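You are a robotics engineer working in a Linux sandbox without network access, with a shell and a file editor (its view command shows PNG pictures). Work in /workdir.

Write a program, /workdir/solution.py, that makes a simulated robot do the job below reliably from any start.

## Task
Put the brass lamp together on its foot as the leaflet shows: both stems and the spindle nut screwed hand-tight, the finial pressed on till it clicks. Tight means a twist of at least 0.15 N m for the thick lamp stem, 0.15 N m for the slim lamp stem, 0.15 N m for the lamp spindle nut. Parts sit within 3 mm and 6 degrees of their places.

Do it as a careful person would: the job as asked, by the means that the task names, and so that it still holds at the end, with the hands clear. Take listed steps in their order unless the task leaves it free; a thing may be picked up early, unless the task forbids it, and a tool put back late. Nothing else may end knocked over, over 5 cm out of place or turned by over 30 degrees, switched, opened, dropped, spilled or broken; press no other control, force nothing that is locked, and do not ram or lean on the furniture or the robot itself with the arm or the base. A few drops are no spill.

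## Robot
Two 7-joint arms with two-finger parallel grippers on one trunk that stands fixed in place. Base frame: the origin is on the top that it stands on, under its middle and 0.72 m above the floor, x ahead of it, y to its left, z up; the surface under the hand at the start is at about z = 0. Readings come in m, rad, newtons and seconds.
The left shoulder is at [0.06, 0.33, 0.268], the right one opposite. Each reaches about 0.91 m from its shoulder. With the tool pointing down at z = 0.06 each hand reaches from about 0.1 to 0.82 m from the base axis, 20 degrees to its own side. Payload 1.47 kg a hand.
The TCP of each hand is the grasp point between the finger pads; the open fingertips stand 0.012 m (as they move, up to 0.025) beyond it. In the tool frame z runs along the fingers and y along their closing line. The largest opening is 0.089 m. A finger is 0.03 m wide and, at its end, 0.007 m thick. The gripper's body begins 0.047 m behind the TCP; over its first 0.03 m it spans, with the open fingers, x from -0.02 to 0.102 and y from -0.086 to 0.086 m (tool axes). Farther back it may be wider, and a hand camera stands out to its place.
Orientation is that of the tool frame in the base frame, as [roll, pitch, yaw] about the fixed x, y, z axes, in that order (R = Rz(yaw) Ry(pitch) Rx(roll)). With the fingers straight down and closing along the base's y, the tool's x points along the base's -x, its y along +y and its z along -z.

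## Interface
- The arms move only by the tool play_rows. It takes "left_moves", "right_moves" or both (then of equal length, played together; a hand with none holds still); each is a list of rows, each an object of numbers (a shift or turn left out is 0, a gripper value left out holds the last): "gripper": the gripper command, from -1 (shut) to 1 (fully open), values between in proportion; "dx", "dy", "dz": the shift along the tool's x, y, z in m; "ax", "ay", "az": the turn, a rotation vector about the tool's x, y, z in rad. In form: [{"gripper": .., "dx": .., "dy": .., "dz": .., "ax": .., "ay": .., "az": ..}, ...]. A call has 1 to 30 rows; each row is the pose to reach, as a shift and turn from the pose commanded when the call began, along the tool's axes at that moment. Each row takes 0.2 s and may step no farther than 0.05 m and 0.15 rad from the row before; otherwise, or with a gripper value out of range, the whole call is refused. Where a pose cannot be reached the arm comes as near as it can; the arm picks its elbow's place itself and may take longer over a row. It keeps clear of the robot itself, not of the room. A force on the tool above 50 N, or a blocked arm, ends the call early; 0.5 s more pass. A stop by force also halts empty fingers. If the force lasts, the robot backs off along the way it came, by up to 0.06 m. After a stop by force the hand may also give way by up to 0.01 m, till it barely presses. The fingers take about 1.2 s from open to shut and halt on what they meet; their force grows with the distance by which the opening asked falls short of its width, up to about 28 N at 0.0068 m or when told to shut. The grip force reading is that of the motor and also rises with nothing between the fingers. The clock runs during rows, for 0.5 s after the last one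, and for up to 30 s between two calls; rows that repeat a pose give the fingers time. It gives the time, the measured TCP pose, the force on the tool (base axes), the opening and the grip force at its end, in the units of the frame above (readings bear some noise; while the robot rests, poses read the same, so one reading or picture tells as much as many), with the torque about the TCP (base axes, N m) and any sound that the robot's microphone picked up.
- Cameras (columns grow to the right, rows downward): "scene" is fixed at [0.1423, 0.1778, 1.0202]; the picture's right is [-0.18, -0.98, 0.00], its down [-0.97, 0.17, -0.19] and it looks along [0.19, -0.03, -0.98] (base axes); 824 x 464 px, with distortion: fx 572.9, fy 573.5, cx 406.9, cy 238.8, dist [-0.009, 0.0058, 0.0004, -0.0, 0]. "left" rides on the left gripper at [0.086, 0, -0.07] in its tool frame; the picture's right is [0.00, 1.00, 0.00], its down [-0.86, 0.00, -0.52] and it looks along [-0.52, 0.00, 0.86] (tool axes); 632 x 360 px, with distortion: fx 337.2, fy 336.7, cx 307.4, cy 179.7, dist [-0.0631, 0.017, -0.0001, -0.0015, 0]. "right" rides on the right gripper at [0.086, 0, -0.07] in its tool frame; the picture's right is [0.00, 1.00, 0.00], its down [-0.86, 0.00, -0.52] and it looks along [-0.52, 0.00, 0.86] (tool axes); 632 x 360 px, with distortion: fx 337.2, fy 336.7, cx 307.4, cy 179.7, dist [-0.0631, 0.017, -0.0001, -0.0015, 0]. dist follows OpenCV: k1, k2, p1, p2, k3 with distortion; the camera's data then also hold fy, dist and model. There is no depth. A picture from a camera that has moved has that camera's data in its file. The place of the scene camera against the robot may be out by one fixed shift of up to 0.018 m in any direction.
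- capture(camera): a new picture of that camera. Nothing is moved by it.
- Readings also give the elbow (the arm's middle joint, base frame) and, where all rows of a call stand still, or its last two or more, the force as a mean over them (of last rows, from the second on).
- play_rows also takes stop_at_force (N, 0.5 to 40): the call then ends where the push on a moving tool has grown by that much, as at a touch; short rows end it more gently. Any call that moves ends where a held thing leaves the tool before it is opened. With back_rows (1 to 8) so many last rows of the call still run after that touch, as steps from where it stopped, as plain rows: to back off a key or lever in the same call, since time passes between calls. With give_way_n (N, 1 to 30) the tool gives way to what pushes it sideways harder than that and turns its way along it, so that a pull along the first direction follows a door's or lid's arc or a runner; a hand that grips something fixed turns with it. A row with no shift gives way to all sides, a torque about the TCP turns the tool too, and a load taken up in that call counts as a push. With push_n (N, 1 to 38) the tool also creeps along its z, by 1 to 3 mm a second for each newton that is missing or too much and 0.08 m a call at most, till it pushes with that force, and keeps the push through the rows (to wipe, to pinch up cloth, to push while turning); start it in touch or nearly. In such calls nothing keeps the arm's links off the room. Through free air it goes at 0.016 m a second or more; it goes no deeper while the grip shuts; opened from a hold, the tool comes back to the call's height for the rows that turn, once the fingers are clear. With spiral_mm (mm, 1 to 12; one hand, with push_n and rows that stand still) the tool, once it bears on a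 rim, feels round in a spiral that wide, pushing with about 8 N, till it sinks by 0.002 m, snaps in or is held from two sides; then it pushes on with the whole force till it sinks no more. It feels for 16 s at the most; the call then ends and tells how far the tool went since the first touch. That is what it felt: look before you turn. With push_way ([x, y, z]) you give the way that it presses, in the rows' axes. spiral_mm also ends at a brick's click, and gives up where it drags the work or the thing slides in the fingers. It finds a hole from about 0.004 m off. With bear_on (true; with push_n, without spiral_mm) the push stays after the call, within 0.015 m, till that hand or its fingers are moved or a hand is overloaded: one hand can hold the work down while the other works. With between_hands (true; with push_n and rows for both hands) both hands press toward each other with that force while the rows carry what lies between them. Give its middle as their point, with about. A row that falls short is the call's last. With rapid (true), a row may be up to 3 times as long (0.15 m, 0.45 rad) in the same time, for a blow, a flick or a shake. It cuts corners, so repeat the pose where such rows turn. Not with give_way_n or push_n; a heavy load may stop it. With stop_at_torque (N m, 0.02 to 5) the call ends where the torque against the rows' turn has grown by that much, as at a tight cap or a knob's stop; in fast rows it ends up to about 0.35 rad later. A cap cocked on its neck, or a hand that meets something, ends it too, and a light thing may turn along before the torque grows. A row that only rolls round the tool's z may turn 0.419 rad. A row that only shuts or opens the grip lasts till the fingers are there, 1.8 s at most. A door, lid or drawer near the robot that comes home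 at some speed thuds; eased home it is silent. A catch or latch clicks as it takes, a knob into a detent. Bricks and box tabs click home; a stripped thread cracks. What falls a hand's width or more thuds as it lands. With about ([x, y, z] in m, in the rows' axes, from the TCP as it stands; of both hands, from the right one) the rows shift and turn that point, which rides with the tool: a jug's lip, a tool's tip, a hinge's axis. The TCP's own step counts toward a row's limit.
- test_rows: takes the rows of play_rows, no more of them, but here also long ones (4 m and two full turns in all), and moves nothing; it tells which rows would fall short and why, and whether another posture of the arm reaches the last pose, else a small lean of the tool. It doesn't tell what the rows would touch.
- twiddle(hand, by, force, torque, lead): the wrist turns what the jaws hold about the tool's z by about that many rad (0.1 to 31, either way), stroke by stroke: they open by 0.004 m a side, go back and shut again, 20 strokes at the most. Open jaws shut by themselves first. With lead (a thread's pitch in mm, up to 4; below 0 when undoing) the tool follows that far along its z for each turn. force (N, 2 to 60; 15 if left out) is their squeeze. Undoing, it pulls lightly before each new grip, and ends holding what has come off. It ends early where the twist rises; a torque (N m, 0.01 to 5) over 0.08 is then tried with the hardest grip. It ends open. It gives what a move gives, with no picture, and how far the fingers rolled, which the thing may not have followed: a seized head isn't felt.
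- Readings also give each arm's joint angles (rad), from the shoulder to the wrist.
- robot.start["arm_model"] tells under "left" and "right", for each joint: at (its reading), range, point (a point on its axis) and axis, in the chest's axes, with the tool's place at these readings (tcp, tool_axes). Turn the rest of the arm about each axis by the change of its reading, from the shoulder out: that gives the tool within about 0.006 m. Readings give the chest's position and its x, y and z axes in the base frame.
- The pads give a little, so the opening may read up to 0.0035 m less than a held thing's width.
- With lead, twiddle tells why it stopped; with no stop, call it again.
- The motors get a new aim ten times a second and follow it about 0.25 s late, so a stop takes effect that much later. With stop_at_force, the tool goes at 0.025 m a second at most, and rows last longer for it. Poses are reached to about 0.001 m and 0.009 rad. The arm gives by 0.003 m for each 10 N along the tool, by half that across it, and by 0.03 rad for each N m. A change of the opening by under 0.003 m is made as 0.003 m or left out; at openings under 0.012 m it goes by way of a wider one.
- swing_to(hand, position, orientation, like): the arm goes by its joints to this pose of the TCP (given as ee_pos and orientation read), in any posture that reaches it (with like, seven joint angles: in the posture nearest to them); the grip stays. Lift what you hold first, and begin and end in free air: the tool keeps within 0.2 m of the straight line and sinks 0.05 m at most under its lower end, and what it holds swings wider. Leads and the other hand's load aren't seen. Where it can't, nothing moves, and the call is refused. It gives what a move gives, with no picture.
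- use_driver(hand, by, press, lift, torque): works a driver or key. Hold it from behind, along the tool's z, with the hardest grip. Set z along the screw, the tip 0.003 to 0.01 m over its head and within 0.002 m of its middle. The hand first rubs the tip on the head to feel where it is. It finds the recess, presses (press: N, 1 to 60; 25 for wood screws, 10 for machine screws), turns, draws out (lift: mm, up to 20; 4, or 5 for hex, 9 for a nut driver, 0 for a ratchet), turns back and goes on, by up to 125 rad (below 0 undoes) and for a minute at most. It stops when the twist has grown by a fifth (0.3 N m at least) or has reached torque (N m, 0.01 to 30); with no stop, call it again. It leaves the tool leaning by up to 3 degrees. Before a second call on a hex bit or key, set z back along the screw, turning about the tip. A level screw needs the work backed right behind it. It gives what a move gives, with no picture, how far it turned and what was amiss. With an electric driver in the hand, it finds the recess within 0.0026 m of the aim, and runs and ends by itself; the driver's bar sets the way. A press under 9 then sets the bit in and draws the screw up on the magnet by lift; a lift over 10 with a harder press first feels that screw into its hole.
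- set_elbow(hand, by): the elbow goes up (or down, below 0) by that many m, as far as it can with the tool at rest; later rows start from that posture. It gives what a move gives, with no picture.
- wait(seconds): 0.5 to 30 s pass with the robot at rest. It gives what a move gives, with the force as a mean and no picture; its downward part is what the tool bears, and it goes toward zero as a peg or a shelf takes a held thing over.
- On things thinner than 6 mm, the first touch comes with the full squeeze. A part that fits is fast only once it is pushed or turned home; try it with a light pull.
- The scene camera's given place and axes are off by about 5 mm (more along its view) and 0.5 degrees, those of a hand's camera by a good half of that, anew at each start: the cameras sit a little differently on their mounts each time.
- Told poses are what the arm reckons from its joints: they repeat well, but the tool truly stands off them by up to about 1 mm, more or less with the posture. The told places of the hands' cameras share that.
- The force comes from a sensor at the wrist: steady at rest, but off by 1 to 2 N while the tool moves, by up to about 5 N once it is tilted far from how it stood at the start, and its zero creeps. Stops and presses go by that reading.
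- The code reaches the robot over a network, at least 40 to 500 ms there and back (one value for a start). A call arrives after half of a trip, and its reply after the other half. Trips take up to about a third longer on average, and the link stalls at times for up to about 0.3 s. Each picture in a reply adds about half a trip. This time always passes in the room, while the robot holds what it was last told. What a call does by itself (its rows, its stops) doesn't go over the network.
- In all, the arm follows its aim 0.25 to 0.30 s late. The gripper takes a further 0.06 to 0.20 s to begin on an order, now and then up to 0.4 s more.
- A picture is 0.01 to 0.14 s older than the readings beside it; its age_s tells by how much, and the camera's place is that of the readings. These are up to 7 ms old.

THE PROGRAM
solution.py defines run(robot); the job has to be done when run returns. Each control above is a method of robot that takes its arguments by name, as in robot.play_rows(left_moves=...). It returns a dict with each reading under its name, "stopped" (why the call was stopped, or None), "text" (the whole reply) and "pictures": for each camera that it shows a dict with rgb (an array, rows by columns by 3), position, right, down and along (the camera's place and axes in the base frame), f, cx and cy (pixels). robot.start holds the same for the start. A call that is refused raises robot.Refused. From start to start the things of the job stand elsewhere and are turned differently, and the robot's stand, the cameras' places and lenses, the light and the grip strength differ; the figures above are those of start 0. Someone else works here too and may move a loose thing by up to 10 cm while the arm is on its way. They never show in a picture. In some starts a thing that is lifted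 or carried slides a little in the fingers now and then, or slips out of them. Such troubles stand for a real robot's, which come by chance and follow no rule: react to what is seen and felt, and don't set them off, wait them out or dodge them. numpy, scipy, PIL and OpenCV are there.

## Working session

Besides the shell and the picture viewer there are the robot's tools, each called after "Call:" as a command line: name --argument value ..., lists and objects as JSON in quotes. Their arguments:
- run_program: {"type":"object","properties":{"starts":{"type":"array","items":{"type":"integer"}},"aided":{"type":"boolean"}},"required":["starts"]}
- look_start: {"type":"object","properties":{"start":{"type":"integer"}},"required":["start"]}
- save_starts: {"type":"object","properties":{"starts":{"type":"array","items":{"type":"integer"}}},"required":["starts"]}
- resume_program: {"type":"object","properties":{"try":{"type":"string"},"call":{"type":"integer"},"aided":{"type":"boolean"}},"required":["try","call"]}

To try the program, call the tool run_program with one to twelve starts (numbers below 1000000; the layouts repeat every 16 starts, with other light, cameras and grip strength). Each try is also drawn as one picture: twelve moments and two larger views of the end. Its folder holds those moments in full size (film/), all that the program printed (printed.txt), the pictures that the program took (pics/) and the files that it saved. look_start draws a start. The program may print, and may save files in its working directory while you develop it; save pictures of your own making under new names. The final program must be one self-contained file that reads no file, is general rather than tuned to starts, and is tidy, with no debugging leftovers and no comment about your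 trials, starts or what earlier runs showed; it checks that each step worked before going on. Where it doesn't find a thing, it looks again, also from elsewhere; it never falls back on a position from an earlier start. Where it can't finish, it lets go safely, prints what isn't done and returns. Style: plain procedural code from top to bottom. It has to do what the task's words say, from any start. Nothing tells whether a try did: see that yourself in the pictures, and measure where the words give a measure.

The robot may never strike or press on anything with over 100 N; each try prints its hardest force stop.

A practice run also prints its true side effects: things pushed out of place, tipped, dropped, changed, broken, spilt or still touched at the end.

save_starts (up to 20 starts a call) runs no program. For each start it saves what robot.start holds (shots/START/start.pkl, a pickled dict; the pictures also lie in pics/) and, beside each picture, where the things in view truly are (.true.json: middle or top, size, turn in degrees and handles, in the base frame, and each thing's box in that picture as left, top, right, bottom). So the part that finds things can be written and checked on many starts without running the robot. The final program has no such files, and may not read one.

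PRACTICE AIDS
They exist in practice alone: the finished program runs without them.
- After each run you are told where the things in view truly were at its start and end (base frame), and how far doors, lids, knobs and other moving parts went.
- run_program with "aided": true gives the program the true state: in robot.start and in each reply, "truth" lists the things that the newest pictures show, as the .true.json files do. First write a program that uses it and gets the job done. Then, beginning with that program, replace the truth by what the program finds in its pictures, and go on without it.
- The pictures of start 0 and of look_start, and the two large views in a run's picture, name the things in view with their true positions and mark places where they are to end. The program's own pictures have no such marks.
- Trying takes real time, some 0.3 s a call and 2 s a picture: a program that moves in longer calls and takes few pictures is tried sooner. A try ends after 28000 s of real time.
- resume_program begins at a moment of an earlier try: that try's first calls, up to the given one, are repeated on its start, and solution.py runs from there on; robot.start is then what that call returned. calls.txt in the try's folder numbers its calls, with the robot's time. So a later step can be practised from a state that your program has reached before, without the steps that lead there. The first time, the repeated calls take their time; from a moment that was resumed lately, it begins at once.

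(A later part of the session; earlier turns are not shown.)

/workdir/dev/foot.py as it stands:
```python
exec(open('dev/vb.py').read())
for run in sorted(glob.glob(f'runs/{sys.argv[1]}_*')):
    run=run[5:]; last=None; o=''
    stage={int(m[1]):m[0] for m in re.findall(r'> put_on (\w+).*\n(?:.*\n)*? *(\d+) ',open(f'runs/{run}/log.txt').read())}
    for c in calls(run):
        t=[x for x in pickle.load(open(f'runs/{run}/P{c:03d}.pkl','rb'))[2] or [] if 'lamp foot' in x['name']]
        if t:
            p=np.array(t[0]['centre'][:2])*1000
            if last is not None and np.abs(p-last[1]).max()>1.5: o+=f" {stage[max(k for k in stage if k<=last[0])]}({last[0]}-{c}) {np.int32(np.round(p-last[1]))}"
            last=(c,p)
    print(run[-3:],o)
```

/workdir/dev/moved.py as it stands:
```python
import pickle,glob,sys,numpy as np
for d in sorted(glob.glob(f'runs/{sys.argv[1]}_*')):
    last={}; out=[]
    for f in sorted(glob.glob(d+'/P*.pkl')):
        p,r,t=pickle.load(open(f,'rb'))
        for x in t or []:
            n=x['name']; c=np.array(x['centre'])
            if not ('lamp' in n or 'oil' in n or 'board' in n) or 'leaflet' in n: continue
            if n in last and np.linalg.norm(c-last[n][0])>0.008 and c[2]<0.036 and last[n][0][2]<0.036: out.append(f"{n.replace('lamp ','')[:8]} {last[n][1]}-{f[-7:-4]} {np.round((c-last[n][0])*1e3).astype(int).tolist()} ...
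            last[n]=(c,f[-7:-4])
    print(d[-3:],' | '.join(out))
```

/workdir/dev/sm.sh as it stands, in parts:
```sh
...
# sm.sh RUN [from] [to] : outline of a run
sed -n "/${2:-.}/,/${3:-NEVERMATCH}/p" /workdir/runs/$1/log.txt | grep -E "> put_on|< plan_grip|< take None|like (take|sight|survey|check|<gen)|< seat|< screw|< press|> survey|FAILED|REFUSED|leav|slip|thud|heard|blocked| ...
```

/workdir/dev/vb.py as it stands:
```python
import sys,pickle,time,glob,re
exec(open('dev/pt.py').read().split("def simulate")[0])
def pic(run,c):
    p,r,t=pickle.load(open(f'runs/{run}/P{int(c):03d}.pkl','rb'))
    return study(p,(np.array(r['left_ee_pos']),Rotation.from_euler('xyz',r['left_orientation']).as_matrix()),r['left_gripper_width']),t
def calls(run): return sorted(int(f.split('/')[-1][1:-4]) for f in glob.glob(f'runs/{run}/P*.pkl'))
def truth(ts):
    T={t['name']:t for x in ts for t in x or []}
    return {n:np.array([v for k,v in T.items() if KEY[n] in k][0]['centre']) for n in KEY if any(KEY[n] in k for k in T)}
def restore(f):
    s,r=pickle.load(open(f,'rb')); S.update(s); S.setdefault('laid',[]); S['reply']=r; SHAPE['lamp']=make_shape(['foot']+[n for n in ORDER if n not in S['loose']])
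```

Call:
run_program --starts '[144,146,147,148,149,150,152,153,154,155,158,159]' --aided true

```text
start 144: the program ran to its end; ended at 1243 s after 454 calls; force stops 0; side effects: none; picture: runs/022_start144/film.png
truly, at the start (base frame, m): lamp drip dish middle [0.405, 0.304, 0.016], turned -167.0 degrees; round lamp bead middle [0.209, 0.319, 0.019], turned -55.0 degrees; flat lamp collar middle [0.307, 0.335, 0.014], turned -90.0 degrees; spouted oil bowl middle [0.449, 0.091, 0.018], turned 143.0 degrees; thick lamp stem middle [0.305, 0.008, 0.025], turned 76.0 degrees; slim lamp stem middle [0.171, 0.146, 0.019], turned 81.0 degrees; lamp spindle nut middle [0.15, 0.228, 0.012], turned 136.0 degrees; pointed lamp finial middle [0.546, 0.328, 0.01], turned 56.0 degrees; mug middle [0.383, 0.525, 0.124], turned -128.0 degrees; tea cup middle [0.472, 0.531, 0.116], turned -97.0 degrees; mug middle [0.314, 0.532, 0.124], turned -114.0 degrees; tea cup middle [0.547, 0.524, 0.116], turned -92.0 degrees; serving tray middle [0.45, 0.6, 0.1], turned -90.0 degrees; low stool middle [0.472, 0.605, 0.04], turned -97.0 degrees; paper napkin middle [0.325, 0.649, 0.092], its own corners [[0.257, 0.716, 0.117], [0.254, 0.581, 0.114], [0.404, 0.581, 0.088], [0.404, 0.717, 0.088]], 100% lying open; paper napkin middle [0.325, 0.649, 0.089], its own corners [[0.256, 0.716, 0.113], [0.254, 0.581, 0.111], [0.404, 0.581, 0.086], [0.404, 0.717, 0.086]], 100% lying open
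truly, at the end (base frame, m): lamp drip dish middle [0.301, 0.175, 0.05], turned 173.0 degrees; round lamp bead middle [0.3, 0.174, 0.116], turned -147.0 degrees; flat lamp collar middle [0.301, 0.174, 0.131], turned -88.0 degrees; spouted oil bowl middle [0.303, 0.178, 0.187], turned 159.0 degrees; thick lamp stem middle [0.301, 0.174, 0.097], turned 178.0 degrees; slim lamp stem middle [0.301, 0.174, 0.164], turned 109.0 degrees; lamp spindle nut middle [0.301, 0.174, 0.204], turned -94.0 degrees; pointed lamp finial middle [0.301, 0.174, 0.236], turned -125.0 degrees; milk jug middle [0.48, -0.25, 0.05], turned 60.0 degrees; saucer middle [0.275, -0.32, 0.009], turned -90.0 degrees; saucer middle [0.275, -0.155, 0.009], turned -90.0 degrees; teaspoon middle [0.38, -0.16, 0.007], turned 93.0 degrees; tea bag middle [0.382, -0.375, 0.004], turned 24.0 degrees; teaspoon middle [0.42, -0.16, 0.007], turned 86.0 degrees; sugar bowl lid middle [0.55, -0.125, 0.076], turned -90.0 degrees; tea bag middle [0.46, -0.375, 0.004], turned -70.0 degrees
The lamp is together.
loose [] calls 454 pics 56 t 1243 cpu 54 rss 227

start 146: the program ran to its end; ended at 1102 s after 425 calls; force stops 0; side effects: none; picture: runs/022_start146/film.png
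truly, at the start (base frame, m): lamp drip dish middle [0.46, 0.306, 0.016], turned 10.0 degrees; round lamp bead middle [0.249, 0.275, 0.019], turned -109.0 degrees; flat lamp collar middle [0.346, 0.324, 0.014], turned -35.0 degrees; spouted oil bowl middle [0.437, 0.092, 0.018], turned -127.0 degrees; thick lamp stem middle [0.283, -0.009, 0.025], turned 140.0 degrees; slim lamp stem middle [0.171, -0.008, 0.019], turned 176.0 degrees; lamp spindle nut middle [0.127, 0.158, 0.013], turned -84.0 degrees; pointed lamp finial middle [0.392, 0.186, 0.022], turned -149.0 degrees; mug middle [0.383, 0.525, 0.124], turned -128.0 degrees; tea cup middle [0.473, 0.531, 0.116], turned -97.0 degrees; mug middle [0.314, 0.532, 0.124], turned -114.0 degrees; tea cup middle [0.547, 0.523, 0.116], turned -92.0 degrees; serving tray middle [0.45, 0.6, 0.1], turned -90.0 degrees; sugar bowl lid middle [0.55, -0.125, 0.076], turned -90.0 degrees; low stool middle [0.472, 0.605, 0.04], turned -97.0 degrees; paper napkin middle [0.325, 0.649, 0.092], its own corners [[0.257, 0.716, 0.117], [0.254, 0.581, 0.114], [0.404, 0.581, 0.088], [0.404, 0.717, 0.088]], 100% lying open
truly, at the end (base frame, m): lamp drip dish middle [0.296, 0.181, 0.05], turned -23.0 degrees; spouted oil bowl middle [0.294, 0.184, 0.187], turned -134.0 degrees; lamp spindle nut middle [0.297, 0.181, 0.204], turned 138.0 degrees; pointed lamp finial middle [0.297, 0.181, 0.236], turned -153.0 degrees; milk jug middle [0.48, -0.25, 0.05], turned 60.0 degrees; saucer middle [0.275, -0.32, 0.009], turned -90.0 degrees; saucer middle [0.275, -0.155, 0.009], turned -90.0 degrees; teaspoon middle [0.38, -0.16, 0.007], turned 93.0 degrees; tea bag middle [0.382, -0.375, 0.004], turned 24.0 degrees; teaspoon middle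 [0.42, -0.16, 0.007], turned 86.0 degrees; sugar bowl lid middle [0.55, -0.125, 0.076], turned -90.0 degrees; tea bag middle [0.46, -0.375, 0.004], turned -70.0 degrees; sponge middle [0.26, -0.455, 0.016]; tea bag middle [0.415, -0.445, 0.004], turned -23.0 degrees; teapot lid middle [0.651, -0.263, 0.11], turned 70.0 degrees; sugar bowl middle [0.55, -0.125, 0.033], turned -90.0 degrees
The lamp is together.
loose [] calls 425 pics 54 t 1102 cpu 51 rss 227

start 147: the program ran to its end; ended at 1208 s after 398 calls; force stops 1, the hardest at 50 N; side effects: none; picture: runs/022_start147/film.png
truly, at the start (base frame, m): lamp drip dish middle [0.484, 0.377, 0.016], turned 10.0 degrees; round lamp bead middle [0.189, 0.32, 0.019], turned 28.0 degrees; flat lamp collar middle [0.294, 0.358, 0.014], turned -153.0 degrees; spouted oil bowl middle [0.469, 0.051, 0.018], turned 10.0 degrees; thick lamp stem middle [0.342, 0.068, 0.025], turned -143.0 degrees; slim lamp stem middle [0.208, 0.091, 0.022], turned 135.0 degrees; lamp spindle nut middle [0.172, 0.235, 0.022], turned -105.0 degrees; pointed lamp finial middle [0.452, 0.278, 0.023], turned -15.0 degrees; mug middle [0.314, 0.582, 0.124], turned -114.0 degrees; mug middle [0.383, 0.575, 0.124], turned -128.0 degrees; sugar bowl lid middle [0.55, -0.075, 0.076], turned -90.0 degrees; tea cup middle [0.473, 0.581, 0.116], turned -97.0 degrees; sugar bowl middle [0.55, -0.075, 0.033], turned -90.0 degrees; tea cup middle [0.547, 0.573, 0.116], turned -92.0 degrees; serving tray middle [0.45, 0.65, 0.1], turned -90.0 degrees; paper napkin middle [0.326, 0.699, 0.092], its own corners [[0.257, 0.766, 0.117], [0.254, 0.631, 0.114], [0.404, 0.631, 0.088], [0.404, 0.767, 0.088]], 100% lying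 open
truly, at the end (base frame, m): lamp drip dish middle [0.301, 0.222, 0.05], turned -23.0 degrees; spouted oil bowl middle [0.298, 0.219, 0.187], turned -43.0 degrees; lamp spindle nut middle [0.301, 0.223, 0.204], turned 141.0 degrees; pointed lamp finial middle [0.301, 0.223, 0.236], turned -140.0 degrees; milk jug middle [0.48, -0.2, 0.05], turned 60.0 degrees; saucer middle [0.275, -0.27, 0.009], turned -90.0 degrees; tea bag middle [0.382, -0.325, 0.004], turned 24.0 degrees; sponge middle [0.26, -0.405, 0.016]; saucer middle [0.275, -0.105, 0.009], turned -90.0 degrees; tea bag middle [0.46, -0.325, 0.004], turned -70.0 degrees; teaspoon middle [0.38, -0.11, 0.007], turned 93.0 degrees; tea bag middle [0.415, -0.395, 0.004], turned -23.0 degrees; teaspoon middle [0.42, -0.11, 0.007], turned 86.0 degrees; sugar bowl lid middle [0.55, -0.075, 0.076], turned -90.0 degrees; lamp foot middle [0.301, 0.223, 0.034], turned -92.0 degrees; teapot lid middle [0.651, -0.213, 0.11], turned 70.0 degrees
The lamp is together.
loose [] calls 398 pics 49 t 1208 cpu 47 rss 226

start 148: the program ran to its end; ended at 1131 s after 420 calls; force stops 0; side effects: none; picture: runs/022_start148/film.png
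truly, at the start (base frame, m): lamp drip dish middle [0.426, 0.37, 0.016], turned -90.0 degrees; round lamp bead middle [0.21, 0.399, 0.019], turned 66.0 degrees; flat lamp collar middle [0.328, 0.37, 0.014], turned 101.0 degrees; spouted oil bowl middle [0.458, 0.046, 0.018], turned 103.0 degrees; thick lamp stem middle [0.288, 0.127, 0.025], turned -28.0 degrees; slim lamp stem middle [0.181, 0.263, 0.022], turned 63.0 degrees; lamp spindle nut middle [0.156, 0.04, 0.012], turned 170.0 degrees; pointed lamp finial middle [0.538, 0.274, 0.01], turned -12.0 degrees; mug middle [0.383, 0.575, 0.124], turned -128.0 degrees; mug middle [0.314, 0.582, 0.124], turned -114.0 degrees; sugar bowl lid middle [0.55, -0.075, 0.076], turned -90.0 degrees; tea cup middle [0.472, 0.581, 0.116], turned -97.0 degrees; sugar bowl middle [0.55, -0.075, 0.033], turned -90.0 degrees; lamp leaflet middle [0.665, 0.225, 0.133], turned -90.0 degrees; teaspoon middle [0.42, -0.11, 0.007], turned 86.0 degrees; tea cup middle [0.547, 0.574, 0.116], turned -92.0 degrees
truly, at the end (base frame, m): lamp drip dish middle [0.3, 0.225, 0.05], turned -50.0 degrees; round lamp bead middle [0.3, 0.225, 0.116], turned -16.0 degrees; flat lamp collar middle [0.3, 0.225, 0.131], turned 84.0 degrees; spouted oil bowl middle [0.304, 0.223, 0.187], turned 67.0 degrees; thick lamp stem middle [0.301, 0.225, 0.097], turned 168.0 degrees; slim lamp stem middle [0.301, 0.225, 0.164], turned 87.0 degrees; lamp spindle nut middle [0.301, 0.225, 0.204], turned -163.0 degrees; pointed lamp finial middle [0.301, 0.225, 0.236], turned -133.0 degrees; milk jug middle [0.48, -0.2, 0.05], turned 60.0 degrees; saucer middle [0.275, -0.27, 0.009], turned -90.0 degrees; tea bag middle [0.382, -0.325, 0.004], turned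 24.0 degrees; sponge middle [0.26, -0.405, 0.016]; saucer middle [0.275, -0.105, 0.009], turned -90.0 degrees; tea bag middle [0.46, -0.325, 0.004], turned -70.0 degrees; teaspoon middle [0.38, -0.11, 0.007], turned 93.0 degrees; tea bag middle [0.415, -0.395, 0.004], turned -23.0 degrees
The lamp is together.
loose [] calls 420 pics 49 t 1131 cpu 53 rss 227

start 149: the program ran to its end; ended at 1202 s after 456 calls; force stops 0; side effects: none; picture: runs/022_start149/film.png
truly, at the start (base frame, m): lamp drip dish middle [0.45, 0.362, 0.016], turned 47.0 degrees; flat lamp collar middle [0.328, 0.357, 0.014], turned 144.0 degrees; spouted oil bowl middle [0.501, 0.128, 0.018], turned -7.0 degrees; thick lamp stem middle [0.444, 0.008, 0.022], turned -6.0 degrees; slim lamp stem middle [0.137, 0.237, 0.013], turned -138.0 degrees; lamp spindle nut middle [0.173, 0.18, 0.021], turned 60.0 degrees; pointed lamp finial middle [0.416, 0.257, 0.022], turned -144.0 degrees; mug middle [0.383, 0.575, 0.124], turned -128.0 degrees; mug middle [0.314, 0.582, 0.124], turned -114.0 degrees; tea cup middle [0.472, 0.581, 0.116], turned -97.0 degrees; sugar bowl lid middle [0.55, -0.075, 0.076], turned -90.0 degrees; tea cup middle [0.547, 0.574, 0.116], turned -92.0 degrees; sugar bowl middle [0.55, -0.075, 0.033], turned -90.0 degrees; teaspoon middle [0.42, -0.11, 0.007], turned 86.0 degrees; serving tray middle [0.45, 0.65, 0.1], turned -90.0 degrees; teaspoon middle [0.38, -0.11, 0.007], turned 93.0 degrees
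truly, at the end (base frame, m): lamp drip dish middle [0.312, 0.238, 0.05], turned 154.0 degrees; flat lamp collar middle [0.312, 0.238, 0.131], turned 111.0 degrees; spouted oil bowl middle [0.315, 0.235, 0.187], turned 60.0 degrees; thick lamp stem middle [0.312, 0.238, 0.097], turned 34.0 degrees; lamp spindle nut middle [0.312, 0.238, 0.204], turned 132.0 degrees; pointed lamp finial middle [0.312, 0.238, 0.236], turned 125.0 degrees; milk jug middle [0.48, -0.2, 0.05], turned 60.0 degrees; saucer middle [0.275, -0.27, 0.009], turned -90.0 degrees; tea bag middle [0.382, -0.325, 0.004], turned 24.0 degrees; sponge middle [0.26, -0.405, 0.016]; saucer middle [0.275, -0.105, 0.009], turned -90.0 degrees; tea bag middle [0.46, -0.325, 0.004], turned -70.0 degrees; teaspoon middle [0.378, -0.11, 0.007], turned 93.0 degrees; teaspoon middle [0.418, -0.121, 0.007], turned 109.0 degrees; tea bag middle [0.415, -0.395, 0.004], turned -23.0 degrees; sugar bowl lid middle [0.55, -0.075, 0.076], turned -90.0 degrees
The lamp is together.
loose [] calls 456 pics 53 t 1202 cpu 61 rss 217

start 150: the program ran to its end; ended at 1248 s after 452 calls; force stops 0; side effects: none; picture: runs/022_start150/film.png
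truly, at the start (base frame, m): lamp drip dish middle [0.463, 0.38, 0.016], turned -170.0 degrees; round lamp bead middle [0.204, 0.405, 0.019], turned -123.0 degrees; flat lamp collar middle [0.292, 0.412, 0.014], turned 0.0 degrees; spouted oil bowl middle [0.481, 0.129, 0.018], turned 30.0 degrees; thick lamp stem middle [0.29, 0.022, 0.025], turned -147.0 degrees; slim lamp stem middle [0.214, 0.049, 0.022], turned -143.0 degrees; lamp spindle nut middle [0.138, 0.162, 0.013], turned -153.0 degrees; pointed lamp finial middle [0.367, 0.38, 0.023], turned 35.0 degrees; mug middle [0.383, 0.575, 0.124], turned -128.0 degrees; tea cup middle [0.472, 0.581, 0.116], turned -97.0 degrees; tea cup middle [0.547, 0.574, 0.116], turned -92.0 degrees; sugar bowl lid middle [0.55, -0.075, 0.076], turned -90.0 degrees; sugar bowl middle [0.55, -0.075, 0.033], turned -90.0 degrees; serving tray middle [0.45, 0.65, 0.1], turned -90.0 degrees; teaspoon middle [0.42, -0.11, 0.007], turned 86.0 degrees; teaspoon middle [0.38, -0.11, 0.007], turned 93.0 degrees
truly, at the end (base frame, m): lamp drip dish middle [0.297, 0.228, 0.05], turned 161.0 degrees; spouted oil bowl middle [0.294, 0.224, 0.187], turned -50.0 degrees; thick lamp stem middle [0.298, 0.227, 0.097], turned -180.0 degrees; lamp spindle nut middle [0.298, 0.227, 0.204], turned 177.0 degrees; pointed lamp finial middle [0.298, 0.227, 0.236], turned 156.0 degrees; milk jug middle [0.48, -0.2, 0.05], turned 60.0 degrees; saucer middle [0.275, -0.27, 0.009], turned -90.0 degrees; tea bag middle [0.382, -0.325, 0.004], turned 24.0 degrees; sponge middle [0.26, -0.405, 0.016]; saucer middle [0.275, -0.105, 0.009], turned -90.0 degrees; tea bag middle [0.46, -0.325, 0.004], turned -70.0 degrees; teaspoon middle [0.38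, -0.11, 0.007], turned 93.0 degrees; tea bag middle [0.415, -0.395, 0.004], turned -23.0 degrees; teaspoon middle [0.42, -0.11, 0.007], turned 86.0 degrees; sugar bowl lid middle [0.55, -0.075, 0.076], turned -90.0 degrees; teapot lid middle [0.651, -0.213, 0.11], turned 70.0 degrees
The lamp is together.
loose [] calls 452 pics 56 t 1248 cpu 55 rss 226

start 152: the program ran to its end; ended at 1324 s after 473 calls; force stops 0; side effects: none; picture: runs/022_start152/film.png
truly, at the start (base frame, m): lamp drip dish middle [0.482, 0.35, 0.016], turned -123.0 degrees; round lamp bead middle [0.175, 0.363, 0.019], turned -167.0 degrees; flat lamp collar middle [0.289, 0.374, 0.014], turned 158.0 degrees; spouted oil bowl middle [0.481, 0.141, 0.018], turned 51.0 degrees; thick lamp stem middle [0.348, 0.127, 0.025], turned 25.0 degrees; slim lamp stem middle [0.247, 0.127, 0.022], turned 67.0 degrees; lamp spindle nut middle [0.154, 0.186, 0.014], turned 176.0 degrees; pointed lamp finial middle [0.555, 0.268, 0.01], turned -51.0 degrees; mug middle [0.383, 0.575, 0.124], turned -128.0 degrees; mug middle [0.314, 0.582, 0.124], turned -114.0 degrees; tea cup middle [0.473, 0.581, 0.116], turned -97.0 degrees; sugar bowl lid middle [0.55, -0.075, 0.076], turned -90.0 degrees; serving tray middle [0.45, 0.65, 0.1], turned -90.0 degrees; tea cup middle [0.547, 0.573, 0.116], turned -92.0 degrees; paper napkin middle [0.326, 0.699, 0.092], its own corners [[0.257, 0.766, 0.117], [0.254, 0.631, 0.114], [0.404, 0.631, 0.088], [0.404, 0.767, 0.088]], 100% lying open; paper napkin middle [0.326, 0.699, 0.089], its own corners [[0.256, 0.766, 0.113], [0.254, 0.631, 0.111], [0.404, 0.631, 0.086], [0.404, 0.767, 0.086]], 100% lying open
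truly, at the end (base frame, m): lamp drip dish middle [0.3, 0.227, 0.05], turned -155.0 degrees; spouted oil bowl middle [0.303, 0.229, 0.187], turned 135.0 degrees; thick lamp stem middle [0.301, 0.227, 0.097], turned 66.0 degrees; lamp spindle nut middle [0.301, 0.227, 0.204], turned 161.0 degrees; pointed lamp finial middle [0.301, 0.227, 0.236], turned -30.0 degrees; milk jug middle [0.48, -0.2, 0.05], turned 60.0 degrees; saucer middle [0.275, -0.27, 0.009], turned -90.0 degrees; tea bag middle [0.382, -0.325, 0.004], turned 24.0 degrees; sponge middle [0.26, -0.405, 0.016]; saucer middle [0.275, -0.105, 0.009], turned -90.0 degrees; tea bag middle [0.46, -0.325, 0.004], turned -70.0 degrees; teaspoon middle [0.38, -0.11, 0.007], turned 93.0 degrees; tea bag middle [0.415, -0.395, 0.004], turned -23.0 degrees; teaspoon middle [0.42, -0.11, 0.007], turned 86.0 degrees; sugar bowl lid middle [0.55, -0.075, 0.076], turned -90.0 degrees; lamp foot middle [0.301, 0.227, 0.034], turned -91.0 degrees
The lamp is together.
loose [] calls 473 pics 59 t 1324 cpu 66 rss 227

start 153: the program ran to its end; ended at 1107 s after 431 calls; force stops 0; side effects: none; picture: runs/022_start153/film.png
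truly, at the start (base frame, m): lamp drip dish middle [0.426, 0.37, 0.016], turned -90.0 degrees; round lamp bead middle [0.232, 0.368, 0.019], turned 2.0 degrees; flat lamp collar middle [0.423, 0.218, 0.014], turned 81.0 degrees; spouted oil bowl middle [0.485, 0.047, 0.018], turned -140.0 degrees; thick lamp stem middle [0.289, 0.102, 0.025], turned 33.0 degrees; slim lamp stem middle [0.136, 0.208, 0.013], turned -92.0 degrees; lamp spindle nut middle [0.173, 0.147, 0.022], turned -155.0 degrees; pointed lamp finial middle [0.48, 0.274, 0.023], turned -11.0 degrees; mug middle [0.383, 0.575, 0.124], turned -128.0 degrees; mug middle [0.314, 0.582, 0.124], turned -114.0 degrees; tea cup middle [0.472, 0.581, 0.116], turned -97.0 degrees; sugar bowl lid middle [0.55, -0.075, 0.076], turned -90.0 degrees; tea cup middle [0.547, 0.574, 0.116], turned -92.0 degrees; sugar bowl middle [0.55, -0.075, 0.033], turned -90.0 degrees; serving tray middle [0.45, 0.65, 0.1], turned -90.0 degrees; mesh napkin holder middle [0.67, -0.05, 0.049], turned -90.0 degrees
truly, at the end (base frame, m): lamp drip dish middle [0.3, 0.229, 0.05], turned -116.0 degrees; flat lamp collar middle [0.301, 0.229, 0.131], turned 58.0 degrees; spouted oil bowl middle [0.303, 0.231, 0.187], turned 141.0 degrees; thick lamp stem middle [0.301, 0.228, 0.097], turned 151.0 degrees; lamp spindle nut middle [0.301, 0.228, 0.204], turned 166.0 degrees; pointed lamp finial middle [0.301, 0.228, 0.236], turned -134.0 degrees; milk jug middle [0.48, -0.2, 0.05], turned 60.0 degrees; saucer middle [0.275, -0.27, 0.009], turned -90.0 degrees; tea bag middle [0.382, -0.325, 0.004], turned 24.0 degrees; sponge middle [0.26, -0.405, 0.016]; saucer middle [0.275, -0.105, 0.009], turned -90.0 degrees; tea bag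 middle [0.46, -0.325, 0.004], turned -70.0 degrees; teaspoon middle [0.38, -0.11, 0.007], turned 93.0 degrees; tea bag middle [0.415, -0.395, 0.004], turned -23.0 degrees; teaspoon middle [0.42, -0.11, 0.007], turned 86.0 degrees; sugar bowl lid middle [0.55, -0.075, 0.076], turned -90.0 degrees
The lamp is together.
loose [] calls 431 pics 49 t 1107 cpu 55 rss 233

start 154: the program ran to its end; ended at 1076 s after 435 calls; force stops 0; side effects: none; picture: runs/022_start154/film.png
truly, at the start (base frame, m): lamp drip dish middle [0.419, 0.312, 0.016], turned 73.0 degrees; round lamp bead middle [0.233, 0.353, 0.019], turned -164.0 degrees; flat lamp collar middle [0.299, 0.273, 0.014], turned -96.0 degrees; spouted oil bowl middle [0.463, 0.002, 0.018], turned -15.0 degrees; thick lamp stem middle [0.203, 0.269, 0.025], turned 85.0 degrees; lamp spindle nut middle [0.192, 0.13, 0.022], turned 39.0 degrees; pointed lamp finial middle [0.51, 0.336, 0.023], turned 4.0 degrees; mug middle [0.383, 0.525, 0.124], turned -128.0 degrees; tea cup middle [0.472, 0.531, 0.116], turned -97.0 degrees; mug middle [0.314, 0.532, 0.124], turned -114.0 degrees; tea cup middle [0.547, 0.524, 0.116], turned -92.0 degrees; serving tray middle [0.45, 0.6, 0.1], turned -90.0 degrees; peanut packet middle [0.55, 0.66, 0.128], turned -91.0 degrees; mixture packet middle [0.483, 0.67, 0.108], turned 178.0 degrees; low stool middle [0.472, 0.605, 0.04], turned -97.0 degrees; paper napkin middle [0.325, 0.649, 0.092], its own corners [[0.257, 0.716, 0.117], [0.254, 0.581, 0.114], [0.404, 0.581, 0.088], [0.404, 0.717, 0.088]], 100% lying open
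truly, at the end (base frame, m): lamp drip dish middle [0.301, 0.177, 0.05], turned 62.0 degrees; round lamp bead middle [0.301, 0.178, 0.116], turned -172.0 degrees; flat lamp collar middle [0.302, 0.176, 0.131], turned 175.0 degrees; spouted oil bowl middle [0.296, 0.178, 0.187], turned -99.0 degrees; thick lamp stem middle [0.301, 0.177, 0.097], turned 95.0 degrees; slim lamp stem middle [0.301, 0.177, 0.164], turned 39.0 degrees; lamp spindle nut middle [0.301, 0.177, 0.204], turned 107.0 degrees; pointed lamp finial middle [0.301, 0.177, 0.236], turned 144.0 degrees; milk jug middle [0.48, -0.25, 0.05], turned 60.0 degrees; saucer middle [0.275, -0.32, 0.009], turned -90.0 degrees; saucer middle [0.275, -0.155, 0.009], turned -90.0 degrees; teaspoon middle [0.38, -0.16, 0.007], turned 93.0 degrees; tea bag middle [0.382, -0.375, 0.004], turned 24.0 degrees; teaspoon middle [0.42, -0.16, 0.007], turned 86.0 degrees; sugar bowl lid middle [0.55, -0.125, 0.076], turned -90.0 degrees; tea bag middle [0.46, -0.375, 0.004], turned -70.0 degrees
The lamp is together.
loose [] calls 435 pics 49 t 1076 cpu 51 rss 227

start 155: the program ran to its end; ended at 1305 s after 486 calls; force stops 0; side effects: none; picture: runs/022_start155/film.png
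truly, at the start (base frame, m): lamp drip dish middle [0.46, 0.357, 0.016], turned -154.0 degrees; round lamp bead middle [0.205, 0.409, 0.019], turned 67.0 degrees; flat lamp collar middle [0.283, 0.406, 0.014], turned -172.0 degrees; spouted oil bowl middle [0.456, 0.107, 0.018], turned -4.0 degrees; thick lamp stem middle [0.336, 0.079, 0.025], turned 104.0 degrees; slim lamp stem middle [0.159, 0.036, 0.016], turned 143.0 degrees; lamp spindle nut middle [0.256, 0.13, 0.022], turned 157.0 degrees; pointed lamp finial middle [0.478, 0.255, 0.022], turned -107.0 degrees; sugar bowl lid middle [0.55, -0.075, 0.076], turned -90.0 degrees; mug middle [0.383, 0.575, 0.124], turned -128.0 degrees; mug middle [0.314, 0.582, 0.124], turned -114.0 degrees; sugar bowl middle [0.55, -0.075, 0.033], turned -90.0 degrees; tea cup middle [0.473, 0.581, 0.116], turned -97.0 degrees; lamp leaflet middle [0.647, 0.222, 0.133], turned -92.0 degrees; teaspoon middle [0.42, -0.11, 0.007], turned 86.0 degrees; teaspoon middle [0.38, -0.11, 0.007], turned 93.0 degrees
truly, at the end (base frame, m): lamp drip dish middle [0.3, 0.228, 0.05], turned 176.0 degrees; flat lamp collar middle [0.3, 0.229, 0.131], turned 179.0 degrees; spouted oil bowl middle [0.301, 0.225, 0.187], turned 28.0 degrees; thick lamp stem middle [0.3, 0.228, 0.097], turned 127.0 degrees; lamp spindle nut middle [0.3, 0.228, 0.204], turned 139.0 degrees; pointed lamp finial middle [0.3, 0.228, 0.236], turned -163.0 degrees; milk jug middle [0.48, -0.2, 0.05], turned 60.0 degrees; saucer middle [0.275, -0.27, 0.009], turned -90.0 degrees; tea bag middle [0.382, -0.325, 0.004], turned 24.0 degrees; sponge middle [0.26, -0.405, 0.016]; saucer middle [0.275, -0.105, 0.009], turned -90.0 degrees; tea bag middle [0.46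, -0.325, 0.004], turned -70.0 degrees; teaspoon middle [0.38, -0.11, 0.007], turned 93.0 degrees; tea bag middle [0.415, -0.395, 0.004], turned -23.0 degrees; teaspoon middle [0.42, -0.11, 0.007], turned 86.0 degrees; sugar bowl lid middle [0.55, -0.075, 0.076], turned -90.0 degrees
The lamp is together.
loose [] calls 486 pics 60 t 1305 cpu 69 rss 227

start 158: the program ran to its end; ended at 1246 s after 459 calls; force stops 0; side effects: none; picture: runs/022_start158/film.png
truly, at the start (base frame, m): lamp drip dish middle [0.466, 0.363, 0.016], turned 25.0 degrees; round lamp bead middle [0.212, 0.338, 0.019], turned 134.0 degrees; flat lamp collar middle [0.319, 0.34, 0.014], turned -85.0 degrees; spouted oil bowl middle [0.384, 0.045, 0.018], turned 155.0 degrees; thick lamp stem middle [0.294, 0.033, 0.025], turned -88.0 degrees; slim lamp stem middle [0.161, 0.124, 0.016], turned -179.0 degrees; lamp spindle nut middle [0.151, 0.255, 0.013], turned 53.0 degrees; pointed lamp finial middle [0.506, 0.262, 0.023], turned -136.0 degrees; mug middle [0.383, 0.575, 0.124], turned -128.0 degrees; tea cup middle [0.473, 0.581, 0.116], turned -97.0 degrees; mug middle [0.314, 0.582, 0.124], turned -114.0 degrees; tea cup middle [0.547, 0.573, 0.116], turned -92.0 degrees; sugar bowl lid middle [0.55, -0.075, 0.076], turned -90.0 degrees; serving tray middle [0.45, 0.65, 0.1], turned -90.0 degrees; sugar bowl middle [0.55, -0.075, 0.033], turned -90.0 degrees; low stool middle [0.472, 0.655, 0.04], turned -97.0 degrees
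truly, at the end (base frame, m): lamp drip dish middle [0.3, 0.228, 0.05], turned 0.0 degrees; flat lamp collar middle [0.302, 0.229, 0.131], turned -115.0 degrees; spouted oil bowl middle [0.304, 0.23, 0.187], turned 100.0 degrees; thick lamp stem middle [0.301, 0.229, 0.097], turned 176.0 degrees; lamp spindle nut middle [0.301, 0.229, 0.204], turned 94.0 degrees; pointed lamp finial middle [0.301, 0.229, 0.236], turned -128.0 degrees; milk jug middle [0.48, -0.2, 0.05], turned 60.0 degrees; saucer middle [0.275, -0.27, 0.009], turned -90.0 degrees; tea bag middle [0.382, -0.325, 0.004], turned 24.0 degrees; sponge middle [0.26, -0.405, 0.016]; saucer middle [0.275, -0.105, 0.009], turned -90.0 degrees; tea bag middle [0.46, -0.325, 0.004], turned -70.0 degrees; teaspoon middle [0.38, -0.11, 0.007], turned 93.0 degrees; tea bag middle [0.415, -0.395, 0.004], turned -23.0 degrees; teaspoon middle [0.42, -0.11, 0.007], turned 86.0 degrees; sugar bowl lid middle [0.55, -0.075, 0.076], turned -90.0 degrees
The lamp is together.
loose [] calls 459 pics 54 t 1246 cpu 52 rss 227

start 159: the program ran to its end; ended at 1250 s after 528 calls; force stops 0; side effects: none; picture: runs/022_start159/film.png
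truly, at the start (base frame, m): lamp drip dish middle [0.427, 0.47, 0.016], turned -90.0 degrees; round lamp bead middle [0.175, 0.43, 0.019], turned -35.0 degrees; flat lamp collar middle [0.313, 0.47, 0.014], turned -100.0 degrees; spouted oil bowl middle [0.42, 0.165, 0.018], turned 101.0 degrees; thick lamp stem middle [0.306, 0.184, 0.025], turned 171.0 degrees; slim lamp stem middle [0.199, 0.27, 0.022], turned 157.0 degrees; lamp spindle nut middle [0.19, 0.118, 0.022], turned 43.0 degrees; pointed lamp finial middle [0.423, 0.34, 0.022], turned -124.0 degrees; mug middle [0.383, 0.675, 0.124], turned -128.0 degrees; sugar bowl lid middle [0.55, 0.025, 0.076], turned -90.0 degrees; mug middle [0.314, 0.682, 0.124], turned -114.0 degrees; tea cup middle [0.473, 0.681, 0.116], turned -97.0 degrees; milk jug middle [0.48, -0.1, 0.05], turned 60.0 degrees; sugar bowl middle [0.55, 0.025, 0.033], turned -90.0 degrees; teaspoon middle [0.42, -0.01, 0.007], turned 86.0 degrees; tea cup middle [0.547, 0.673, 0.116], turned -92.0 degrees
truly, at the end (base frame, m): lamp drip dish middle [0.297, 0.328, 0.05], turned -108.0 degrees; spouted oil bowl middle [0.296, 0.33, 0.187], turned -171.0 degrees; thick lamp stem middle [0.297, 0.327, 0.097], turned -116.0 degrees; lamp spindle nut middle [0.297, 0.327, 0.204], turned 133.0 degrees; pointed lamp finial middle [0.297, 0.327, 0.236], turned -97.0 degrees; sponge middle [0.26, -0.305, 0.016]; tea bag middle [0.382, -0.225, 0.004], turned 24.0 degrees; saucer middle [0.275, -0.17, 0.009], turned -90.0 degrees; tea bag middle [0.415, -0.295, 0.004], turned -23.0 degrees; milk jug middle [0.48, -0.1, 0.05], turned 60.0 degrees; tea bag middle [0.46, -0.225, 0.004], turned -70.0 degrees; lamp foot middle [0.297, 0.327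, 0.034], turned -93.0 degrees; saucer middle [0.275, -0.005, 0.009], turned -90.0 degrees; blue polishing board middle [0.341, 0.323, 0.005], turned -90.0 degrees; teapot lid middle [0.651, -0.113, 0.11], turned 70.0 degrees; teaspoon middle [0.38, -0.01, 0.007], turned 93.0 degrees
The lamp is together.
loose [] calls 528 pics 76 t 1250 cpu 71 rss 227
```

```bash
cd /workdir && cp -r src dev/src_022 && for r in runs/022_*; do echo -n "${r#runs/022_start}: "; grep -E "> put_on|< take |> survey|> push_into|< seat False|< sight_lamp False|FAILED|left the tool" $r/log.txt | sed -E 's/^ +//; s/> put_on (...).*/|\1/; s/< take (None|lamp|stand|lay).*/\1/; s/> survey/SV/; s/> push_into.*/PUSH/; s/.*left the tool.*/SLIP/; s/< seat False.*/SEATFAIL/' | tr '\n' ' ' | cut -c1-330; echo; done; python3 dev/moved.py 022 | cut -c1-250; python3 dev/foot.py 022
```

```text
144: SV lay |dis lamp |thi stand lamp |bea stand lamp |col lamp |sli stand lamp |bow lamp |nut stand lamp |fin lay stand None SV lamp 

146: SV |dis lamp |thi stand lamp |bea stand lamp SLIP go FAILED SV lamp |col lamp |sli stand lamp |bow lamp |nut stand lamp |fin stand lamp 

147: SV lay |dis lamp |thi stand lamp |bea stand lamp |col lamp |sli stand lamp |bow lamp |nut stand lamp |fin stand lamp 

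148: SV stand |dis lamp |thi stand lamp |bea stand lamp |col lamp |sli lamp |bow lamp |nut lay stand lamp |fin lay stand lamp 

149: SV |dis lamp |thi PUSH None SV PUSH stand lamp |bea stand lamp |col lamp |sli stand lamp |bow lamp |nut lay stand lamp |fin lay stand lamp 

150: SV |dis lamp |thi stand lamp |bea stand lamp |col lamp |sli stand lamp |bow None SV lamp |nut lay stand lamp |fin lay stand lamp 

152: SV |dis lamp |thi stand lamp |bea stand lamp |col lamp |sli stand lamp |bow lamp |nut lay stand lamp |fin PUSH None SV PUSH None SV lay stand lamp 

153: SV |dis lamp |thi stand lamp |bea stand lamp |col lamp |sli lay stand lamp |bow lamp |nut lay stand lamp |fin stand lamp 

154: SV |dis lamp |thi stand lamp |bea stand lamp |col lamp |sli stand lamp |bow lamp |nut lay stand lamp |fin lay stand lamp 

155: SV |dis lamp |thi stand lamp |bea stand lamp |col lamp |sli lay stand lamp |bow lamp |nut lay stand lamp |fin None SV lay lay stand lamp 

158: SV lay |dis lamp |thi stand lamp |bea stand lamp |col lamp |sli lay stand lamp |bow lamp SLIP go FAILED SV lamp |nut stand lamp |fin stand lamp 

159: SV None SV |dis lamp |thi stand lamp |bea stand lamp SLIP go FAILED SV lamp SLIP go FAILED SV lamp |col lamp |sli lay stand lamp |bow lamp |nut lay stand lamp |fin stand lamp 

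144 
146 round be 150-161 [-30, -26, 0]
147 
148 
149 thick st 065-080 [-58, -20, -7] | foot 129-161 [10, 10, 0]
150 spouted  216-246 [-62, 25, 0]
152 pointed  301-340 [5, 54, 0] | pointed  356-366 [0, -41, 3]
153 
154 
155 
158 spouted  286-297 [21, 6, 0]
159 slim ste 057-061 [8, -52, 0] | round be 174-185 [-30, -42, 0] | round be 217-228 [7, 9, 0] | pointed  217-228 [-8, -14, 0]
144 
146  thick(107-132) [-4  4]
147  nut(317-347) [ 0 -2]
148 
149  thick(129-161) [10 10] nut(344-374) [0 2]
150  nut(340-376) [-2  1]
152 
153  thick(108-135) [-2  0] nut(336-368) [1 2]
154  thick(108-131) [-1  2]
155  dish(70-81) [-1  2]
158  dish(82-95) [0 2] thick(124-146) [-2 -1]
159  thick(132-157) [-5  0] nut(439-471) [0 2]
```

```bash
cd /workdir && grep -n -i -B8 -A8 -E "above|50 N|too high|overload|limit" runs/022_start147/log.txt | sed -E 's/^[0-9]+.[ ]+//' | cut -c1-260 | head -50
```

```text
like held_as_seen 0.70 dish mid [336.0 317.9 90.0] az 171 tilt 0.4 truth [335.0 318.0 90.0] tilt 0
< held_as_seen base [-0.1 0.0 28.0] axis [ 0. -0. -1.] -> base [-0.1 0.0 28.0] axis [ 0. -0. -1.]
like sight_lamp 0.93 lamp mid [301.6 223.6 33.5] az 0 tilt 0.0 truth [302.0 225.0 34.0] tilt 0
< sight_lamp True
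> seat
93 t208 7xdx-0.5,dy1e+02 stop_at_force=15 [300.9 223.7 111.1] F -0.5 0.2 -1.8 Tz -0.01 w26.5/27.1 h40.1
94 t210 5xdx0.8,dz20 stop_at_force=4 [302.3 223.3 91.0] F -0.2 0.2 -2.1 Tz -0.02 w26.5/27.2 h20.0
95 t212 28xdx-0.65,dz28 stop_at_force=3 [302.1 223.7 84.5] F -0.5 -0.2 -1.7 Tz -0.01 w26.5/27.4 h13.5 STOP 8: force
96 t215 1x push_n=8 spiral_mm=4 [302.5 223.6 71.0] F -0.5 0.0 -1.5 Tz -0.02 w26.5/26.6 h0.0 stops so far: 1, the hardest at 50 N STOP 1: the force on the tool passed its limit at 50 N (the readings are from after the stop)
< seat True gap 0.0 truth [301.0 224.0 50.0] tilt 0
97 t216 1xgripper-0.26 [302.6 223.6 71.0] F -0.5 0.2 0.1 Tz -0.01 w32.8/0.0 h-6.0 stops so far: 1, the hardest at 50 N
98 t218 3xdz-35 [302.6 223.8 106.7] F -0.4 0.3 -0.3 Tz -0.01 w32.8/0.0 stops so far: 1, the hardest at 50 N
120-< put_on None
121-> put_on thick stem
> take thick stem
< plan_grip stand merit 5.0 w 32 lean 28 roll 1 pitch 64 of thick stem mid [342.0 67.2 24.3] az -143 tilt 91.5
99 t220 1xgripper0.034 [302.5 223.9 106.2] F -0.4 0.1 -0.3 Tz -0.02 w46.0/0.0 stops so far: 1, the hardest at 50 N
100 t222 swing_to [330.7 56.6 96.3] F -0.8 0.2 -0.4 Tz -0.09 w46.0/0.1 q [1.0, 0.0, 0.0, 2.5, -0.7, 0.8, -1.0] stops so far: 1, the hardest at 50 N
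101 t224 wait [330.8 57.0 96.4] F -0.4 0.1 -0.3 Tz -0.06 w46.0/0.2 stops so far: 1, the hardest at 50 N
102 capture 25
like take 0.83 thick stem mid [339.0 70.0 24.3] az -143 tilt 91.5 truth [339.0 71.0 25.0] tilt 90
103 t226 2xdx0.37,dy4,dz19 stop_at_force=8 [335.0 66.0 79.6] F -0.5 -0.2 -0.2 Tz -0.05 w46.0/0.1 stops so far: 1, the hardest at 50 N
104 t229 8xdx0.54,dz39 stop_at_force=5 [349.2 77.0 44.2] F -0.8 0.3 -0.3 Tz -0.08 w46.0/0.0 stops so far: 1, the hardest at 50 N
105 t231 6xdz5.7 stop_at_force=3 [350.9 78.7 39.0] F -0.5 0.1 -0.1 Tz -0.07 w46.0/0.0 stops so far: 1, the hardest at 50 N
106 t233 1xgripper-0.38 [350.9 78.8 39.1] F -0.8 0.1 -0.1 Tz -0.08 w32.0/16.6 stops so far: 1, the hardest at 50 N
107 t235 1xgripper-0.47 [350.9 78.8 39.1] F -0.5 0.4 -0.1 Tz -0.08 w32.0/27.7 stops so far: 1, the hardest at 50 N
108 t238 7xdx-18,dy1,dz-36 stop_at_force=15 [351.1 78.9 78.9] F -0.9 0.0 -3.3 Tz -0.08 w32.0/27.3 stops so far: 1, the hardest at 50 N
< take stand merit 5.0 w 32 lean 28 roll 1
> set_down
109 t239 wait [351.2 79.0 79.2] F -0.8 0.0 -3.2 Tz -0.08 w32.0/27.6 stops so far: 1, the hardest at 50 N
110 capture 26
like held_as_seen 0.53 thick stem mid [338.5 69.7 63.9] az -143 tilt 90.7 truth [340.0 71.0 65.0] tilt 90
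< held_as_seen base [-23.2 0.0 27.3] axis [ 0.899 -0.005 -0.437] -> base [-23.2 0.0 27.3] axis [ 0.899 -0.005 -0.437]
111 t242 swing_to [457.3 187.4 424.6] F -1.0 0.1 -3.5 Tz 0.0 w31.6/27.8 q [0.3, -0.3, -0.0, 1.9, 0.0, 1.4, -1.9] stops so far: 1, the hardest at 50 N
112 t245 swing_to [330.4 79.8 81.9] F -0.6 -0.2 -3.1 Tz 0.01 w32.0/27.6 q [0.3, 0.6, 0.1, 1.9, 0.6, 1.6, -2.7] stops so far: 1, the hardest at 50 N
113 t247 7xdx-29,dy0.39,dz14 stop_at_force=4 [330.8 80.8 50.1] F -0.5 0.0 -3.4 Tz 0.03 w32.0/28.0 stops so far: 1, the hardest at 50 N
114 t250 21xdx-18,dz8.9 stop_at_force=3 [330.2 80.6 46.4] F -0.6 -0.2 -3.5 Tz 0.01 w32.0/27.1 stops so far: 1, the hardest at 50 N STOP 6: force
115 t251 1xgripper0.034 [330.4 80.2 46.2] F -0.7 -0.2 -0.5 Tz 0.02 w45.6/0.1 stops so far: 1, the hardest at 50 N
116 t253 4xdz-50 [373.1 96.1 67.9] F -0.4 0.0 -0.2 Tz 0.01 w45.6/0.1 stops so far: 1, the hardest at 50 N
< set_down None
> take thick stem
< plan_grip lamp merit 5.8 w 32 lean 0 roll 0 pitch 0 of thick stem mid [316.7 75.5 57.0] az 0 tilt 0.0
117 t254 1xgripper0.034 [372.6 95.7 68.1] F -0.2 -0.1 -0.2 Tz 0.0 w45.6/0.1 stops so far: 1, the hardest at 50 N
118 t256 swing_to [371.1 95.4 178.5] F -0.5 -0.1 -0.7 Tz 0.01 w45.6/0.0 q [0.3, 0.5, 0.0, 1.8, 0.6, 1.9, -2.7] stops so far: 1, the hardest at 50 N
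119 t258 swing_to [316.7 75.7 155.0] F -0.7 -0.2 -0.3 Tz -0.03 w45.6/0.1 q [0.8, -0.3, 0.0, 2.5, 0.0, 0.9, -2.5] stops so far: 1, the hardest at 50 N
120 t259 wait [316.7 75.6 155.0] F -0.6 -0.3 -0.3 Tz -0.02 w45.6/0.2 stops so far: 1, the hardest at 50 N
121 capture 27
like take 0.74 thick stem mid [314.9 73.6 57.0] az 0 tilt 0.0 truth [316.0 75.0 57.0] tilt 0
122 t263 4xdx1.5,dy-2.1,dz50 stop_at_force=8 [315.1 73.5 105.2] F -0.3 -0.2 -0.4 Tz 0.01 w45.6/0.0 stops so far: 1, the hardest at 50 N
123 t266 8xdz39 stop_at_force=5 [314.8 73.4 66.1] F -0.5 0.0 -0.2 Tz -0.02 w45.6/0.1 stops so far: 1, the hardest at 50 N
```

```bash
cd /workdir; ls; ls src dev; wc -l src/*; ls runs | tail -30
```

```text
dev
pics
runs
shots
solution.py
src
start0
dev:
bm.py
build.sh
fb.py
foot.py
g2.py
g3.py
g4.py
g5.py
g6.py
gd.py
gf.py
gt.py
kin.py
lg.sh
lib0.py
lib1.py
lint.py
map.py
mem.py
mont.py
moved.py
ov.py
ov2.py
pd.py
probe.py
prof.py
prof2.py
pt.py
seats.py
sm.sh
src_019
src_020
src_021
src_022
st.py
sw.py
t2.py
t3.py
t4.py
t5.py
tr.py
v1.py
v10.py
v11.py
v12.py
v2.py
v3.py
v4.py
v5.py
v6.py
v7.py
v8.py
v9.py
vb.py
vt.py
whole.py
wrap.py
zoom.py

src:
a_head.py
b_shapes.py
c_vision.py
d_arm.py
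e_move.py
f_find.py
g_plan.py
h_task.py
   65 src/a_head.py
   72 src/b_shapes.py
  300 src/c_vision.py
  116 src/d_arm.py
  172 src/e_move.py
   96 src/f_find.py
  190 src/g_plan.py
  321 src/h_task.py
 1332 total
020_start118
020_start119
020_start120
020_start124
020_start126
020_start127
021_start128
021_start129
021_start131
021_start132
021_start133
021_start135
021_start136
021_start137
021_start139
021_start140
021_start141
021_start142
022_start144
022_start146
022_start147
022_start148
022_start149
022_start150
022_start152
022_start153
022_start154
022_start155
022_start158
022_start159
```

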